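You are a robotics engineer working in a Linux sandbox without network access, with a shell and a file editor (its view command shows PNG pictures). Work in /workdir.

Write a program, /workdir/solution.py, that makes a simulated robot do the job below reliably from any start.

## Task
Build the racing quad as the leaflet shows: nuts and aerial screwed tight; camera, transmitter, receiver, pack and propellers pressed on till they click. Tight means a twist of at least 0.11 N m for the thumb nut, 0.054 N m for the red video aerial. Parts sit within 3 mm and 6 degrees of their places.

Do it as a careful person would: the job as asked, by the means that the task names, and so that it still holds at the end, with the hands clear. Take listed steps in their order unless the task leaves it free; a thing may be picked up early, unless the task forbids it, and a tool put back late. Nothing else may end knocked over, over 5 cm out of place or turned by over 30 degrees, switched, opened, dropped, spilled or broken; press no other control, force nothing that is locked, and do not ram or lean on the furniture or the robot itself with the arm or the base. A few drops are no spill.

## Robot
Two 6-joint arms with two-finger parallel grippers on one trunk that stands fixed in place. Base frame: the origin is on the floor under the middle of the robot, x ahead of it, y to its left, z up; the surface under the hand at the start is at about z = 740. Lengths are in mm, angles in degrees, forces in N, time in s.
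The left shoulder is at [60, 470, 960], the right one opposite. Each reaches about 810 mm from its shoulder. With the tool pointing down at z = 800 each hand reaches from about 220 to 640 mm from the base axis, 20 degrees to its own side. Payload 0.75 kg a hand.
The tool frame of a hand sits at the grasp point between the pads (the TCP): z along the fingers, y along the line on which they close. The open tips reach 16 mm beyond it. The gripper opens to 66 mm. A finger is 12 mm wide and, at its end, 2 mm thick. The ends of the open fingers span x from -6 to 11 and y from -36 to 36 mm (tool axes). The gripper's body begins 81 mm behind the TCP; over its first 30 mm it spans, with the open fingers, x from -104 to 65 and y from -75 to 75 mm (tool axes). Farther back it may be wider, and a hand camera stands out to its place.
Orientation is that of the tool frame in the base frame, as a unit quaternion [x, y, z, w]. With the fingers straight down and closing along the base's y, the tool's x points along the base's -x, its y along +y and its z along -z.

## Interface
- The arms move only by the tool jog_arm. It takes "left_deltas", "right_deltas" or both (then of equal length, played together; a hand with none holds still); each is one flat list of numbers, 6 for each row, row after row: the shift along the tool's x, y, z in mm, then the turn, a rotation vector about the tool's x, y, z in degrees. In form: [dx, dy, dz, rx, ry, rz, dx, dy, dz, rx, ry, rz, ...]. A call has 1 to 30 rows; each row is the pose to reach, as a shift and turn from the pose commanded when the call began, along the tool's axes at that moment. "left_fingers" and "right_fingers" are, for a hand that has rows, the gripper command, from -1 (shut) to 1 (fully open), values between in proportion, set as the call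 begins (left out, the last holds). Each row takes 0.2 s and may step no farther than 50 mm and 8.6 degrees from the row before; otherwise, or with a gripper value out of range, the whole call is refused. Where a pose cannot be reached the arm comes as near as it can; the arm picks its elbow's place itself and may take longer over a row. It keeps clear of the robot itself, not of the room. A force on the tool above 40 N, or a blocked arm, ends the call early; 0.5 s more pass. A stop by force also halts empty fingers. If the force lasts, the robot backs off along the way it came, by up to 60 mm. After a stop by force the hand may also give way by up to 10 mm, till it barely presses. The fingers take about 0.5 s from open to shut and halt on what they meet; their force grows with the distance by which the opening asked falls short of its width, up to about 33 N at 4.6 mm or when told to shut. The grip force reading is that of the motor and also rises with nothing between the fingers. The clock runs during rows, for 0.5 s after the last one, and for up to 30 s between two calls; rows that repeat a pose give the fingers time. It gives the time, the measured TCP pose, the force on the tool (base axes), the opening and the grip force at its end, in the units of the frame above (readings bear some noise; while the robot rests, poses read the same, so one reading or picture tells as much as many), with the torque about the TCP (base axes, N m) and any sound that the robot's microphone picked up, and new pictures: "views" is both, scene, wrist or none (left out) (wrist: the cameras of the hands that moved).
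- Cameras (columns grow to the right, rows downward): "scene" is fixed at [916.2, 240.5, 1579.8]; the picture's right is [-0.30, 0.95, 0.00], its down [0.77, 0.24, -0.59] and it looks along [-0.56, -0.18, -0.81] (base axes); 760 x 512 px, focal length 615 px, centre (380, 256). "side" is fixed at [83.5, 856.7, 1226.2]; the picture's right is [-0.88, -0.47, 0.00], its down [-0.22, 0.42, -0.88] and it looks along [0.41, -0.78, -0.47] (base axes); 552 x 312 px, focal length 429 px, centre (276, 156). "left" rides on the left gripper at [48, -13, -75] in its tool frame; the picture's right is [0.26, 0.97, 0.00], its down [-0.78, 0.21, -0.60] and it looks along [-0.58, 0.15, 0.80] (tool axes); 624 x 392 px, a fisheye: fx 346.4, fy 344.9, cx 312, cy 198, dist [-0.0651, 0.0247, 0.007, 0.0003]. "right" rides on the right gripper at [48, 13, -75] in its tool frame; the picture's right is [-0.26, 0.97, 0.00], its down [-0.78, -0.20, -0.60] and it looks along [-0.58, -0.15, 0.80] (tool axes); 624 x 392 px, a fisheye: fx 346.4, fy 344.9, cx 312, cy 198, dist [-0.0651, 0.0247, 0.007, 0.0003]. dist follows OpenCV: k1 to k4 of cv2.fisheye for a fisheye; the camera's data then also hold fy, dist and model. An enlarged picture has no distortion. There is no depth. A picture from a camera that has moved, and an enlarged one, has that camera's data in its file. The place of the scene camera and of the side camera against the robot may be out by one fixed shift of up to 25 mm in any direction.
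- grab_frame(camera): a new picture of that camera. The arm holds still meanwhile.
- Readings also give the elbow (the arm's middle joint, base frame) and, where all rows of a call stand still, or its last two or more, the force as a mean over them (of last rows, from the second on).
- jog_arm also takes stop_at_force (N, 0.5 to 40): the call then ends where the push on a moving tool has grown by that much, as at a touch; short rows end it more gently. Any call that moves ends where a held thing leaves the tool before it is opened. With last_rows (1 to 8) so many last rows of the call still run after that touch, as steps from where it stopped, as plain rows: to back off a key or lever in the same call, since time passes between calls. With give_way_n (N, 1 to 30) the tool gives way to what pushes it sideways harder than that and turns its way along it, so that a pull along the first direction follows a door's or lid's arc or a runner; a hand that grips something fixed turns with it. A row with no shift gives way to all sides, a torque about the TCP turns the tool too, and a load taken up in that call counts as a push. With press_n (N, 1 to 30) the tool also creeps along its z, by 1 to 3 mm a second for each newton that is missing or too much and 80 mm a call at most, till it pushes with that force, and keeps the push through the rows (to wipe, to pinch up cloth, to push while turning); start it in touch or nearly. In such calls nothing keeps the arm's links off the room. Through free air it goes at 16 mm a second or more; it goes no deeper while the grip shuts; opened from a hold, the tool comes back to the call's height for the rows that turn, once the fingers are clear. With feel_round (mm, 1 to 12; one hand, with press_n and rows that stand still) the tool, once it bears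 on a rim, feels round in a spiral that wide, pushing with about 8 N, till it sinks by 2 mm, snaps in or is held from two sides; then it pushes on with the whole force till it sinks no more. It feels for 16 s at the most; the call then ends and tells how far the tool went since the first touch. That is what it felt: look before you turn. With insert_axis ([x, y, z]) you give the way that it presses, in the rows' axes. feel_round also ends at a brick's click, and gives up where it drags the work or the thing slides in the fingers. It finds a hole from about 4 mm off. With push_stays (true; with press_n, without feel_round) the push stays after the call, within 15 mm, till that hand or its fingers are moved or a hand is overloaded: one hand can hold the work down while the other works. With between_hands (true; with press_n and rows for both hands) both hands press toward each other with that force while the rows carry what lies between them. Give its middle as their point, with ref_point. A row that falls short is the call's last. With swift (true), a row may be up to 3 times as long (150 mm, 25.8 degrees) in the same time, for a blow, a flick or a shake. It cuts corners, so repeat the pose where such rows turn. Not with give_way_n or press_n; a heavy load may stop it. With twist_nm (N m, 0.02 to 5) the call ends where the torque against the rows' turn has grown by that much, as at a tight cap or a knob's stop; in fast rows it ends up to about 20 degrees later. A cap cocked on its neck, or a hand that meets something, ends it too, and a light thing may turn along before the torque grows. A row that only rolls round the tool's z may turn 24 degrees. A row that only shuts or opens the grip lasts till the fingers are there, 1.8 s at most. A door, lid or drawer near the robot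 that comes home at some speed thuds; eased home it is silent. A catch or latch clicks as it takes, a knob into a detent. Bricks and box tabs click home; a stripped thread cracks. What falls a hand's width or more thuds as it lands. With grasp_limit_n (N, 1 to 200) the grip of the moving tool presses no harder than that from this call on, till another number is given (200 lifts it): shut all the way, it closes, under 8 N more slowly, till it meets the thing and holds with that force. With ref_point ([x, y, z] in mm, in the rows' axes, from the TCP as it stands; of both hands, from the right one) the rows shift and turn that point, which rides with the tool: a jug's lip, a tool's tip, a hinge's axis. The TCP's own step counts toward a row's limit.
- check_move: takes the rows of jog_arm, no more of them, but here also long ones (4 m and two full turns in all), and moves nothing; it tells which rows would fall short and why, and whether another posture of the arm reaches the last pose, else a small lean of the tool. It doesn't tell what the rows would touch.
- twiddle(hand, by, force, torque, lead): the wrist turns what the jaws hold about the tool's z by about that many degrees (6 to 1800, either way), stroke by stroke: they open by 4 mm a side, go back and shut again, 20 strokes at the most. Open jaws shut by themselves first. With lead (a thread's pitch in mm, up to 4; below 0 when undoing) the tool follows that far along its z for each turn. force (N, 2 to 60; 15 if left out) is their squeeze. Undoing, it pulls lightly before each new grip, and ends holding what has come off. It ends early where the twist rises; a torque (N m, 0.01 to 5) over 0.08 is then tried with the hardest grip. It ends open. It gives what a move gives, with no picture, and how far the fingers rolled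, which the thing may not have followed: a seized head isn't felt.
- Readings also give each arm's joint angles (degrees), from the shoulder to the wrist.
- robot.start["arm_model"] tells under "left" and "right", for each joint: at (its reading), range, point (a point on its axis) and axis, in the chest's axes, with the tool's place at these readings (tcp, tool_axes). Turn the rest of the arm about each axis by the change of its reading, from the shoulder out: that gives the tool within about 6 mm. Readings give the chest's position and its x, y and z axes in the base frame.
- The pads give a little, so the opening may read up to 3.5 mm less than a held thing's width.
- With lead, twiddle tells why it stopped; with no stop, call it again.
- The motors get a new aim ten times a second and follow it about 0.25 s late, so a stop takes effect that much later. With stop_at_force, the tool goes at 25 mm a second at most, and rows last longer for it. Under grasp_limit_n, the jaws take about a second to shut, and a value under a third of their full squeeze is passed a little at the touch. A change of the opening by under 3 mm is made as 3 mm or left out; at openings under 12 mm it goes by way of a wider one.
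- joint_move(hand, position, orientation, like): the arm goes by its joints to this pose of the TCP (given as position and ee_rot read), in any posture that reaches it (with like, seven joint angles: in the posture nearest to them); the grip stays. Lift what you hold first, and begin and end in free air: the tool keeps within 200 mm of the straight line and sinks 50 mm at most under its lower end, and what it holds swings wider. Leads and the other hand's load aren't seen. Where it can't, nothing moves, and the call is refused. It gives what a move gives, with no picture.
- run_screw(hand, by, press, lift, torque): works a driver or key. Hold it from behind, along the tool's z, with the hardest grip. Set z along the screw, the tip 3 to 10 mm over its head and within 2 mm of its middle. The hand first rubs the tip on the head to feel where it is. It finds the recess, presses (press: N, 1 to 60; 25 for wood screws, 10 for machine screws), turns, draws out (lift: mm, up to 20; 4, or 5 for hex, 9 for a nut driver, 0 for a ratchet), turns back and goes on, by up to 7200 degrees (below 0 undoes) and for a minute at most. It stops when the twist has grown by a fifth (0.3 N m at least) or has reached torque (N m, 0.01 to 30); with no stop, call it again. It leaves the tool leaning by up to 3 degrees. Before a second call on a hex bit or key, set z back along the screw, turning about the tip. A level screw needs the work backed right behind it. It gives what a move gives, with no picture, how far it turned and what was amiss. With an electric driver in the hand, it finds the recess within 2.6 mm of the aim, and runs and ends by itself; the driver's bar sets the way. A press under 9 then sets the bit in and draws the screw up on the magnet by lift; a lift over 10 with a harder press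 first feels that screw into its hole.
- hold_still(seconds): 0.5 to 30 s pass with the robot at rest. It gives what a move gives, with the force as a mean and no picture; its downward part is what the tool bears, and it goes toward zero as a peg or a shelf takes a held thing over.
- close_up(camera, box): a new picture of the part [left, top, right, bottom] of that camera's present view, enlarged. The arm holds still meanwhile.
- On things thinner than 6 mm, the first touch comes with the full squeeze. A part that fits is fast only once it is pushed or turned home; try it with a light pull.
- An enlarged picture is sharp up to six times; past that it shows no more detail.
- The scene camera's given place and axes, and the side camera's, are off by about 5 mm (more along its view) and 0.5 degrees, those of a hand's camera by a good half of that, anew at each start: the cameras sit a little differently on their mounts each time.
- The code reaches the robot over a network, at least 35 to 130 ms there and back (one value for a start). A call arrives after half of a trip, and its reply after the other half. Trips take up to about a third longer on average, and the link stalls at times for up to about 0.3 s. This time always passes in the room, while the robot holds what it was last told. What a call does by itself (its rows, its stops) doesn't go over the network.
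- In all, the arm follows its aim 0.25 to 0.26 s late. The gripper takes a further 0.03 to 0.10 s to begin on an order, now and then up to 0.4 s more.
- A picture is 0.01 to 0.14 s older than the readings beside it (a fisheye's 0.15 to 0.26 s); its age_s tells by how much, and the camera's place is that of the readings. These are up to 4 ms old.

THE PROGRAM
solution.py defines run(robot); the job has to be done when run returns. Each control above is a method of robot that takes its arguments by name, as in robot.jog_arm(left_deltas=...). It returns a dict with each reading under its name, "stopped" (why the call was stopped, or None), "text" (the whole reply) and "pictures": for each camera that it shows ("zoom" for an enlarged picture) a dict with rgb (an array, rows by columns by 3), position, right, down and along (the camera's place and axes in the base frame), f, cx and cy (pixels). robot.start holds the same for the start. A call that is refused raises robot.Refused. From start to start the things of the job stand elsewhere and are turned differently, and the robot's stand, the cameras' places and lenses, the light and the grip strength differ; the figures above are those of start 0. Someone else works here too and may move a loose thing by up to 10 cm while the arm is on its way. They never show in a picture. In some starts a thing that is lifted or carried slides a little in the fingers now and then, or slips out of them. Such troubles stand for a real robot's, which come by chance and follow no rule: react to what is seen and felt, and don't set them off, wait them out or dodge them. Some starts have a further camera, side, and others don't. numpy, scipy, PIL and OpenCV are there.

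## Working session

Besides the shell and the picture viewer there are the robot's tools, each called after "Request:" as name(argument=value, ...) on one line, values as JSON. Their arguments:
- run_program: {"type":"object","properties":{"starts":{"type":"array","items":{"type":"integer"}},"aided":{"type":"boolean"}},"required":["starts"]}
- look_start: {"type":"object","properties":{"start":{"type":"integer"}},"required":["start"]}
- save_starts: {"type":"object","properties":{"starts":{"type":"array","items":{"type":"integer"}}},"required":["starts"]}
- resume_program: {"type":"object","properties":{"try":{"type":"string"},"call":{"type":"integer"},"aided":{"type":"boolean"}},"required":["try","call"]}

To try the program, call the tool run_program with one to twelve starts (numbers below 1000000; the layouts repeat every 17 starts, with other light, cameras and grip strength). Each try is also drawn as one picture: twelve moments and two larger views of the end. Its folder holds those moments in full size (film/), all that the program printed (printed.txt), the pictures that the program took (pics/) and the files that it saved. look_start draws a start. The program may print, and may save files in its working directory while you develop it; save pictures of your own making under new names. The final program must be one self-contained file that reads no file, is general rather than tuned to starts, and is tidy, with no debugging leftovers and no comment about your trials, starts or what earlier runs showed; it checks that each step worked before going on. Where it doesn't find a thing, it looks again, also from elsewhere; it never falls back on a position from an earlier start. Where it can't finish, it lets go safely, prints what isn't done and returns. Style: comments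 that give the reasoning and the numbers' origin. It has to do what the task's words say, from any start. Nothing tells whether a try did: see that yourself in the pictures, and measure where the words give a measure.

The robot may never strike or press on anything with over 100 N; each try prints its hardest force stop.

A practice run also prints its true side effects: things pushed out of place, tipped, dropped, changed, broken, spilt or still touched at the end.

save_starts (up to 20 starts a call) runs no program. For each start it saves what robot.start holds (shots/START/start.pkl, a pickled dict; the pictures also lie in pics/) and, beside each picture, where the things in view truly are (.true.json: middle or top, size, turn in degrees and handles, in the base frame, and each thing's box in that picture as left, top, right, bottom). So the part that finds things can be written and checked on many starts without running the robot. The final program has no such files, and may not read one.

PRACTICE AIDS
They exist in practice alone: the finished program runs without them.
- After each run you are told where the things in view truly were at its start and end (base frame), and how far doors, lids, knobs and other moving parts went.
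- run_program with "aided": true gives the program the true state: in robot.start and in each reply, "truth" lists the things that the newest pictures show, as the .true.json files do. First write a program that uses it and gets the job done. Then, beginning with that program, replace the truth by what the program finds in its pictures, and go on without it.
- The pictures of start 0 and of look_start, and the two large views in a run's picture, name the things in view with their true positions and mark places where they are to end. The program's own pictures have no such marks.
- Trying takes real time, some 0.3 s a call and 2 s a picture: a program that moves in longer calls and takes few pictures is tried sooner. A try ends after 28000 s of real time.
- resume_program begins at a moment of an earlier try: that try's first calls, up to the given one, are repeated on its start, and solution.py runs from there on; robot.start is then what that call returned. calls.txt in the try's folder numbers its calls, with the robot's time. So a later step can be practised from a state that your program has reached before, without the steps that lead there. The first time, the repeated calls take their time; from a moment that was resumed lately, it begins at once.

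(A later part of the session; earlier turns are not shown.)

```bash
cd /workdir && wc -l src/*.py && ls exp dev runs | head -150
```

```text
   126 src/a_geom.py
   195 src/b_shape.py
   139 src/c_models.py
   280 src/d_vision.py
   115 src/e_grid.py
   146 src/f_kinematics.py
   248 src/g_arm.py
   326 src/h_find.py
    70 src/i_kit.py
   186 src/j_bench.py
   125 src/k_plan.py
   287 src/l_look.py
   249 src/m_handle.py
   155 src/mm_fix.py
   147 src/n_build.py
  2794 total
dev:
base0.py
base1.py
both.sh
c_models_guess.py
cal0.pkl
cal0.py
cal1.py
ck.py
dims.py
ed.py
fake.py
found
grid0.py
hand0.py
hand1.py
id.py
idlib.py
kin0.py
lib.py
logwrap.py
ortho.py
prep.py
ruler.py
show.py
slips.py
surveys.pkl
t_bare.py
t_cal.py
t_cal2.py
t_find.py
t_lag.py
t_miss.py
t_plan.py
t_small.py
views0.pkl
views0.py
views3.pkl
views3.py

exp:
e13.py
e13b.py
e16.py
e17.py

runs:
002_start1
003_start1
004_start0
005_start0
006_start3
006_start4
006_start6
006_start9
007_start3
008_start3
009_start5
010_start5
011_start12
012_start12
013_start3
014_start17
014_start18
014_start19
014_start21
014_start22
014_start23
014_start24
014_start25
015_start26
015_start27
015_start28
015_start29
015_start30
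015_start31
015_start32
015_start33
016_start2
017_start0
017_start13
017_start2
017_start6
018_start0
019_start0
019_start11
019_start14
019_start4
```

```bash
cd /workdir && cat src/a_geom.py src/b_shape.py src/c_models.py
```

```text
import collections
import itertools

import cv2
import numpy as np
from scipy.spatial import ConvexHull
from scipy.spatial.transform import Rotation

cv2.setNumThreads(1)

# ============================================================================
# Geometry.  A pose is a 4 x 4 matrix; lengths are mm, angles degrees unless a
# name says otherwise.
# ============================================================================
X, Y, Z = np.eye(3)
EYE = np.eye(4)
SIGNS = list(itertools.product((-1, 1), repeat=2))


def unit(v):
    v = np.asarray(v, float)
    return v / (np.linalg.norm(v, axis=-1, keepdims=True) + 1e-12)


def norm(v):
    return float(np.linalg.norm(v))


def exp_rot(radians):
    return cv2.Rodrigues(np.asarray(radians, float))[0]


def log_rot(R):
    """The rotation vector of R, in radians."""
    return Rotation.from_matrix(R).as_rotvec()


def rot(axis, degrees):
    return exp_rot(unit(axis) * np.radians(degrees))


def angle(a, b):
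    return float(np.degrees(np.arccos(np.clip(unit(a) @ unit(b), -1, 1))))


def turn_of(R):
    return float(np.degrees(np.arccos(np.clip((np.trace(R[:3, :3]) - 1) / 2, -1, 1))))


def align(a, b):
    """The smallest rotation that takes the direction a to the direction b."""
    axis = np.cross(a, b)
    if norm(axis) < 1e-9:
        axis = np.cross(a, X if abs(unit(a)[0]) < 0.9 else Y)
    return rot(axis, angle(a, b))


def heading(v):
    return float(np.degrees(np.arctan2(v[1], v[0])))


def spin(axis, degrees):
    """Rotations about x, y or z (0, 1, 2), one for each angle of an array."""
    a, i, j = np.radians(degrees), (axis + 1) % 3, (axis + 2) % 3
    R = np.zeros(np.shape(a) + (3, 3))
    R[..., axis, axis] = 1
    R[..., i, i] = R[..., j, j] = np.cos(a)
    R[..., j, i], R[..., i, j] = np.sin(a), -np.sin(a)
    return R


def wrap(value, period=360.0):
    return (value + period / 2) % period - period / 2


def pose(R=None, p=(0, 0, 0)):
    """A pose, or an array of poses."""
    R = np.eye(3) if R is None else R
    T = np.zeros(np.broadcast_shapes(R.shape[:-2], np.shape(p)[:-1]) + (4, 4))
    T[..., :3, :3], T[..., :3, 3], T[..., 3, 3] = R, p, 1
    return T


def shift(*p):
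    return pose(None, p if len(p) == 3 else p[0])


def about(point, R):
    """The rotation R about a point, as a pose."""
    return pose(R, point - R @ point)


def inv(T):
    R = np.swapaxes(T[..., :3, :3], -1, -2)
    return pose(R, -(R @ T[..., :3, 3:])[..., 0])


def apply(T, points):
    """Points moved by a pose; an array of poses gives an array of such sets."""
    moved = np.asarray(points, float) @ np.swapaxes(T[..., :3, :3], -1, -2)
    return moved + (T[..., None, :3, 3] if moved.ndim == T.ndim else T[..., :3, 3])


def gap(A, B):
    """The step from pose B to pose A: its turn (radians) and the move of the origin."""
    turn = log_rot(A[..., :3, :3] @ np.swapaxes(B[..., :3, :3], -1, -2))
    return np.concatenate([turn, A[..., :3, 3] - B[..., :3, 3]], -1)


def stepped(T, step):
    return pose(exp_rot(step[:3]) @ T[:3, :3], T[:3, 3] + step[3:])


def carry(lever):
    """The matrix that gives a step (turn, move) anew for a point so far away."""
    M = np.eye(6)
    M[3:, :3] = np.cross(lever, np.eye(3))
    return M


def between(A, B, share):
    """The pose that lies this share of the way from A to B."""
    R = A[:3, :3] @ exp_rot(share * log_rot(A[:3, :3].T @ B[:3, :3]))
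    return pose(R, A[:3, 3] + share * (B[:3, 3] - A[:3, 3]))


# ============================================================================
# Shapes.  Every thing is a union of convex solids with flat marks on them.
# One description serves to find a thing, to measure it and to keep clear of it.
# ============================================================================
# Hue, its tolerance, then the ranges of saturation and of brightness (as a
# share of the mat's), wide enough for shadow on one side and glare on the other.
COLOURS = {
    "red": (358, 13, 0.28, 2, 0.12, 9),
    "orange": (22, 9, 0.58, 2, 0.2, 9),
    "yellow": (48, 11, 0.5, 2, 0.3, 9),
    "gold": (41, 15, 0.64, 2, 0.15, 9),
    "brass": (39, 14, 0.36, 2, 0.15, 9),
    "green": (135, 35, 0.25, 2, 0.15, 9),
    "blue": (218, 16, 0.42, 2, 0.25, 9),
    "purple": (282, 22, 0.25, 2, 0.15, 9),
    "wood": (36, 10, 0.2, 0.66, 0.3, 9),
    "cream": (0, 999, -1, 0.33, 0.9, 9),
    "white": (0, 999, -1, 0.17, 1.0, 9),
    "pale": (0, 999, -1, 0.3, 0.3, 9),
    "steel": (0, 999, -1, 0.36, 0.1, 9),
    "carbon": (0, 999, -1, 0.45, -1, 0.8),
    "black": (0, 999, -1, 2, -1, 0.55),
    "any": (0, 999, -1, 2, -1, 9),
}
COLOUR_INDEX = {name: i for i, name in enumerate(COLOURS)}
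COLOUR_TABLE = np.array(list(COLOURS.values()), np.float32)
TELLING = np.array([name not in ("pale", "steel", "any") for name in COLOURS])
MOST_FACES = 26


def disc(radius, x=0.0, y=0.0, corners=None):
    corners = corners or (24 if radius > 5 else 16 if radius > 1.9 else 12)
    a = np.arange(corners) * 2 * np.pi / corners
    return np.c_[x + radius * np.cos(a), y + radius * np.sin(a)]


def rect(x0, x1, y0, y1, radius=0.0):
    """A rectangle, anticlockwise, its corners rounded by the radius."""
    (x0, x1), (y0, y1) = sorted((x0, x1)), sorted((y0, y1))
    r = radius
    corners = [(x1 - r, y1 - r), (x0 + r, y1 - r), (x0 + r, y0 + r), (x1 - r, y0 + r)]
    steps = np.radians([0, 30, 60, 90] if r else [0])
    return np.array([(x + r * np.cos(a + k * np.pi / 2), y + r * np.sin(a + k * np.pi / 2))
                     for k, (x, y) in enumerate(corners) for a in steps])


class Solid:
    """The convex body between two outlines of like form at two heights; a faint one shows no edges."""

    def __init__(self, colour, low, z0, z1, high=None, at=EYE, bevel=0.0, side=None, faint=False):
        high = low if high is None else high
        n = len(low)
        V = apply(at, np.r_[np.c_[low, np.full(n, z0)], np.c_[high, np.full(n, z1)]])
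        i, j = np.arange(n), np.roll(np.arange(n), -1)
        sides = unit(np.cross(V[n + j] - V[i], V[n + i] - V[j]))
        self.normals = np.r_[sides, [-at[:3, 2]], [at[:3, 2]]]
        offsets = -(V @ self.normals.T).max(0)
        self.planes = np.c_[self.normals, offsets]
        self.vertices, self.bevel, self.faint = V, bevel, faint
        self.faces = [(a, b, n + b, n + a) for a, b in zip(i, j)] + [tuple(i), tuple(n + i)]
        self.colours = [COLOUR_INDEX[side or colour]] * n + [COLOUR_INDEX[colour]] * 2
        # Each edge: its two ends and the two faces that meet in it.
        self.edges = np.r_[np.c_[i, j, i, np.full(n, n)], np.c_[n + i, n + j, i, np.full(n, n + 1)],
                           np.c_[j, n + j, i, j]]


def rod(colour, radius, z0, z1, x=0.0, y=0.0, top=None, **more):
    low = disc(radius, x, y)
    return Solid(colour, low, z0, z1, disc(top or radius, x, y, len(low)), **more)


class Mark:
    """A print or an opening in a face that looks along the z of 'at'."""

    def __init__(self, colour, outline, z, at=EYE):
        self.colour, self.outline = COLOUR_INDEX[colour], np.asarray(outline, np.float32)
        self.at = at @ shift(0, 0, z)

    def covers(self, points):
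        local = apply(inv(self.at), points)
        return np.array([abs(z) < 0.05 and cv2.pointPolygonTest(self.outline, (x, y), False) >= 0
                         for x, y, z in local.tolist()], bool)


class Shape:
    """Solids and marks, with points spread along their edges and over their faces."""

    def __init__(self, items, step=1.2):
        self.solids = [s for s in items if isinstance(s, Solid)]
        self.marks = [m for m in items if isinstance(m, Mark)]
        self.vertices = np.concatenate([s.vertices for s in self.solids])
        low, high = self.vertices.min(0), self.vertices.max(0)
        self.centre, self.radius = (low + high) / 2, norm(high - low) / 2
        self.planes = np.array([np.r_[s.planes, s.planes[[0] * (MOST_FACES - len(s.planes))]]
                                for s in self.solids], np.float32)
        self.middles = np.array([s.vertices.mean(0) for s in self.solids])
        self.radii = np.array([np.linalg.norm(s.vertices - s.vertices.mean(0), axis=1).max()
                               for s in self.solids])
        self._sample_edges(step)
        self._sample_faces(1.7 * step)

    def edge_table(self):
        """A row for each edge: ends, face normals, outward way, colours, bevel."""
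        rows = []
        for s in (s for s in self.solids if not s.faint):
            a, b, f, g = s.edges.T
            colours = np.array(s.colours)
            rows.append(np.c_[s.vertices[a], s.vertices[b], s.normals[f], s.normals[g],
                              unit(s.normals[f] + s.normals[g]), colours[f], colours[g],
                              np.full(len(a), s.bevel)])
        for m in self.marks:
            a = apply(m.at, np.c_[m.outline, np.zeros(len(m.outline))])
            b, up = np.roll(a, -1, 0), np.tile(m.at[:3, 2], (len(a), 1))
            rows.append(np.c_[a, b, up, up, unit(np.cross(b - a, up)),
                              np.tile([m.colour, m.colour, 0], (len(a), 1))])
        return np.concatenate(rows)

    def _sample_edges(self, step):
        table = self.edge_table()
        lengths = np.linalg.norm(table[:, 3:6] - table[:, :3], axis=1)
        counts = np.ceil(lengths / step).astype(int)
        row = np.repeat(np.arange(len(table)), counts)
        share = np.concatenate([(np.arange(n) + 0.5) / n for n in counts])
        t = table[row]
        points = t[:, :3] + share[:, None] * (t[:, 3:6] - t[:, :3])
        n1, n2 = t[:, 6:9], t[:, 9:12]
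        bend = (n1 * n2).sum(1)
        # An edge is none where it is buried, or where a face of like colour runs on.
        square = (np.abs(bend) < 0.3)[:, None]
        gone = self.depth(points + 0.1 * (n1 + n2)) < 0
        for a, b, colour in ((n1, n2, t[:, 15]), (n2, n1, t[:, 16])):
            depths = self.depths(points + np.where(square, 0.2 * (b - a), 0.1 * (a + b)))
            alike = np.array([s.colours[-1] for s in self.solids]) == colour[:, None]
            gone |= ((depths < 0) & alike).any(1) & (self.depth(points + 0.2 * (a + b)) > 0) \
                & (self.depth(points + 0.2 * (a - b)) > 0)
        keep = np.random.default_rng(0).permutation(np.nonzero(~gone)[0])
        t = t[keep]
        self.edge_row, self.edge_share, self.edge_points = row[keep], share[keep], points[keep]
        self.edge_along, self.edge_out = unit(t[:, 3:6] - t[:, :3]), t[:, 12:15]
        self.edge_normals = np.stack([t[:, 6:9], t[:, 9:12]])
        self.edge_colours, self.edge_bevel = t[:, 15:17].T.astype(int), t[:, 17]
        self.edge_length = (lengths / counts)[row[keep]]
        self.edge_printed = bend[keep] > 0.9999
        self.edge_sharp = bend[keep] < 0.8

    def _sample_faces(self, step):
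        rng, points, normals, colours = np.random.default_rng(0), [], [], []
        for s in self.solids:
            for face, normal, colour in zip(s.faces, s.normals, s.colours):
                v = s.vertices[list(face)]
                a, b = v[1:-1] - v[0], v[2:] - v[0]
                areas = np.linalg.norm(np.cross(a, b), axis=1) / 2
                count = int(areas.sum() / step ** 2 + rng.random())
                k = rng.choice(len(areas), count, p=areas / areas.sum())
                u = np.sort(rng.random((count, 2)), axis=1)
                points.append(v[0] + u[:, :1] * a[k] + (u[:, 1:] - u[:, :1]) * b[k])
                normals += [normal] * count
                colours += [colour] * count
        points, normals, colours = np.concatenate(points), np.array(normals), np.array(colours)
        for m in self.marks:
            colours[m.covers(points)] = m.colour
        keep = rng.permutation(np.nonzero(self.depth(points + 0.1 * normals) > 0)[0])
        self.face_points, self.face_normals = points[keep], normals[keep]
        self.face_colours, self.face_area = colours[keep], step ** 2

    def depths(self, points):
        """How far each point lies outside each solid, at the least (below 0: inside)."""
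        gap = np.linalg.norm(points[:, None] - self.middles, axis=2) - self.radii
        i, k = np.nonzero(gap < 12)
        planes = self.planes[k]
        exact = (np.einsum("nfc,nc->nf", planes[..., :3], points[i]) + planes[..., 3]).max(1)
        gap[i, k] = np.maximum(exact, gap[i, k])
        return gap

    def depth(self, points):
        return self.depths(points).min(1)

    def hides(self, points, eye, margin=-0.12):
        """Which points the solids, grown by the margin, hide from an eye."""
        way = eye - points
        to_middle = self.middles - eye
        along = unit(-way) @ to_middle.T
        near = (to_middle ** 2).sum(1) - along ** 2 < (self.radii + abs(margin)) ** 2
        i, k = np.nonzero(near)
        planes = self.planes[k]
        start = np.einsum("nfc,nc->nf", planes[..., :3], points[i].astype(np.float32))
        rate = np.einsum("nfc,nc->nf", planes[..., :3], way[i].astype(np.float32))
        t = -(start + planes[..., 3] - margin) / np.where(np.abs(rate) < 1e-6, 1e-6, rate)
        enter = np.where(rate <= -1e-6, t, 0).max(1)
        leave = np.where(rate > -1e-6, t, 1).min(1)
        hidden = np.zeros(len(points), bool)
        hidden[i[enter < leave]] = True
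        return hidden


# ============================================================================
# The kit, measured from close pictures against the mat's 20 mm grid.  Each part
# is drawn as it sits in the finished quad: x to the tail, z up, z = 0 its foot.
# ============================================================================
UNDER = pose(rot(X, 180))
STACK, PEG = 15.25, 28.35               # the tall and the short pins, on the diagonals
POST_X, POST_Y, POST_TOP = 54.2, 21.0, 29.0
NOSE_SEAT, TAIL_SEAT = -67.3, 72.3
MOTOR, SOCKET = 95.0, 4.5               # the motor along its arm, the socket on the transmitter


def pin(radius, low, high, x=0.0, y=0.0):
    """A steel pin with a chamfered tip."""
    return [rod("steel", radius, low, high - 2.2, x, y),
            rod("steel", radius, high - 2.2, high, x, y, top=radius - 1)]


def base_plate():
    """The base plate in its wooden jig; z = 0 is the plate's top."""
    items = [Solid("carbon", rect(-82.5, 88.5, -27.1, 27.1, 5), -3, 0),
             Solid("carbon", rect(-35.2, 35.2, -35.2, 35.2, 5), -3, 0), Mark("any", disc(6.9), 0)]
    for s in (-1, 1):
        items += [Mark("any", rect(s * 36.2, s * 48.2, -6.9, 6.9, 3), 0),
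                  Solid("wood", rect(-10, 10, s * 35.7, s * 43.7), -9, 0)]
    items += [Solid("wood", rect(x, x + 8, -12, 12), -9, 0) for x in (-91, 89)]
    for sx, sy in SIGNS:
        items += pin(1.85, 0, 27, sx * STACK, sy * STACK) + pin(1.85, 0, 9, sx * PEG, sy * PEG)
        x, y = sx * POST_X, sy * POST_Y
        items += [rod("red", 3, 0, POST_TOP, x, y)] + pin(2, POST_TOP, 41, x, y)
        for middle, a, b, high in ((NOSE_SEAT, 10, 10, 6), (TAIL_SEAT, 11.35, 12.35, 7)):
            x, y = middle + sx * a, sy * b
            items += [Solid("orange", rect(x, x + sx * 2.4, y - sy * 4.4, y + sy * 2.4), 0, high),
                      Solid("orange", rect(x - sx * 4.4, x + sx * 2.4, y, y + sy * 2.4), 0, high)]
    return Shape(items, 1.5)


def motor_arm():
    """x runs from the inner hole to the motor; the foot under the motor reaches the mat."""
    return Shape([
        Solid("white", rect(-7.5, MOTOR, -6.55, 6.55, 2), 0, 5, side="pale"),
        rod("white", 14, 0, 5, MOTOR, side="pale"),
        Solid("black", rect(28.7, 84, -1.7, 1.7), 5, 6.5),
        Solid("black", rect(44.8, 54.6, -6.8, 6.8), -0.3, 6.6),
        rod("orange", 7, -9, 0, MOTOR, top=9), rod("black", 11, 5, 8, MOTOR),
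        rod("steel", 12.05, 8, 17.4, MOTOR), rod("red", 12.05, 17.4, 22.1, MOTOR), *pin(1.5, 22.1, 30.2, MOTOR)
    ] + [Mark("black", disc(2.15, hole), z, at) for hole in (0, 18.5) for z, at in ((5, EYE), (0, UNDER))])


def grommets():
    return [item for sx, sy in SIGNS for item in (
        rod("black", 3.95, 0, 9, sx * STACK, sy * STACK), Mark("black", disc(2.15, sx * STACK, sy * STACK), 9))]


def speed_controller():
    return Shape(grommets() + [
        Solid("green", rect(-21, 21, -21, 21, 3), 3.6, 5.1), Solid("pale", rect(-8.7, 8.7, -21, 21), 5.1, 8.5),
        Solid("yellow", rect(19, 33, -8, 8), 0.7, 8.5, bevel=0.6)])


def flight_controller():
    arrow = [(-18.5, 0), (-12, -6), (-12, -2.2), (-5.5, -2.2), (-5.5, 2.2), (-12, 2.2), (-12, 6)]
    return Shape(grommets() + [
        Solid("blue", rect(-21, 21, -21, 21, 3), 3.6, 5.1), Solid("black", rect(-2, 10, -6, 6), 5.1, 6),
        Mark("white", arrow, 5.1)
    ] + [Solid("white", rect(-8, 8, s * 15, s * 21.1), 0.5, 8.6, side="pale") for s in (-1, 1)])


def nose_camera():
    return Shape([Solid("red", rect(-9.5, 9.5, -9.5, 9.5), 0, 24, bevel=1.1),
                  rod("black", 6.6, 9.5, 18.4, at=pose(rot(Y, -90), (0, 0, 15)), bevel=0.5)], 0.8)


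def transmitter():
    return Shape([
        Solid("steel", rect(-11.1, 11.1, -12, 12), 0, 13.9, bevel=0.5),
        Solid("gold", disc(4.3, SOCKET, 0, 6), 13.9, 17.8), rod("gold", 2.9, 17.8, 25.4, SOCKET),
        rod("gold", 2.9, 25.4, 27, SOCKET, top=1.9)
    ] + [Solid("steel", rect(-10, -3.4, y - 0.7, y + 0.7), 13.9, 16.5, faint=True)
         for y in (-10.3, -6.5, -2.2, 2.2, 6.5, 10.3)], 0.8)


def top_plate():
    return Shape([
        Solid("white", rect(-63.2, 62.2, -28.1, 28.1, 5), 0, 3, side="pale"),
        Solid("orange", rect(-54, -46, -4, 4), 3, 8, bevel=0.6), Mark("any", rect(44.2, 56, -7.9, 7.9, 3), 3)
    ] + [Solid("orange", rect(x, x + 2.5, -9.2, 9.2), 3, 9, bevel=0.6) for x in (-34.2, 39.7)]
        + [Solid("orange", rect(-20, 28, s * 17.6, s * 20.6), 3, 11.9, bevel=0.6) for s in (-1, 1)]
        + [Mark("any", disc(2.25, sx * POST_X, sy * POST_Y), z, at) for sx, sy in SIGNS
           for z, at in ((3, EYE), (0, UNDER))], 1.5)


def thumb_nut():
    """Its flat ends mirror the lamps, so they may have any colour, and its flutes the pale mat."""
    return Shape([rod("any", 6.9, 0, 11.05, side="brass"), Mark("any", disc(2.25), 11.05),
                  Mark("any", disc(2.25), 0, UNDER)], 0.6)


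def race_pack():
    return Shape([
        Solid("yellow", rect(-35, 35, -17, 17), 0, 26, bevel=2.2),
        Solid("black", rect(35, 45, -6.9, 6.9), 14, 22, bevel=0.6)
    ] + [Mark("black", rect(s * 21, s * 26.8, -15, 15), 26) for s in (-1, 1)], 1.3)


def receiver():
    return Shape([Solid("white", rect(-11, 11, -11, 11), 0, 9, bevel=1, side="pale"),
                  Solid("cream", rect(-10, 10, -10, 10), 9, 13, bevel=0.4, side="pale"),
                  Mark("pale", disc(6), 13)], 0.8)


def aerial():
    return Shape([rod("gold", 5.9, 0, 12.7), rod("gold", 5.9, 12.7, 14.2, top=4.8),
                  rod("black", 2.3, 14.2, 55), rod("red", 9, 55, 71), rod("red", 9, 71, 74.1, top=6)], 1)


def propeller(colour, pitch):
    """The blades lie along y; each is near enough a flat leaf, pitched about its length."""
    leaf = np.array([(3.2, 6), (6.6, 21), (6.8, 31), (4.6, 43.5), (1.2, 51.3)])
    leaf = np.r_[leaf, leaf[::-1] * (-1, 1)]
    blades = [Solid(colour, leaf, -0.2, 0.2, at=pose(rot(Z, a) @ rot(Y, pitch), (0, 0, 4.5))) for a in (0, 180)]
    return Shape([rod(colour, 6.4, 0, 8.9), Mark("black", disc(1.7), 8.9)] + blades, 1)


# The hand, measured by the other hand's camera.  Cuts through the finger on the
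# tool's +y side, its tip in the plane y = 0: z, then the ranges of x and of y.
FINGER_CUTS = [(16, -2.3, 7.3, -0.3, 1.05), (-22, -17.9, 14.6, 4, 18), (-32, -22.5, 18, 5, 22),
               (-44, -28, 27, 6.5, 25), (-70, -26, 24, 7, 25)]
# The rail, the small camera, the motor, the housing behind it and the wrist: ranges of x, y and z.
BODY_BOXES = [(-24, 32, -77, 77, -98, -68), (30, 68, -27, 27, -90, -64), (-42, 28, -28, 28, -132, -90),
              (-108, -40, -28, 28, -138, -88), (-38, 38, -38, 38, -225, -130)]


def finger(side, opening=0.0):
    def cut(row):
        return rect(row[1], row[2], side * (row[3] + opening / 2), side * (row[4] + opening / 2))

    return Shape([Solid("black", cut(b), b[0], a[0], cut(a)) for a, b in zip(FINGER_CUTS, FINGER_CUTS[1:])], 1)
```

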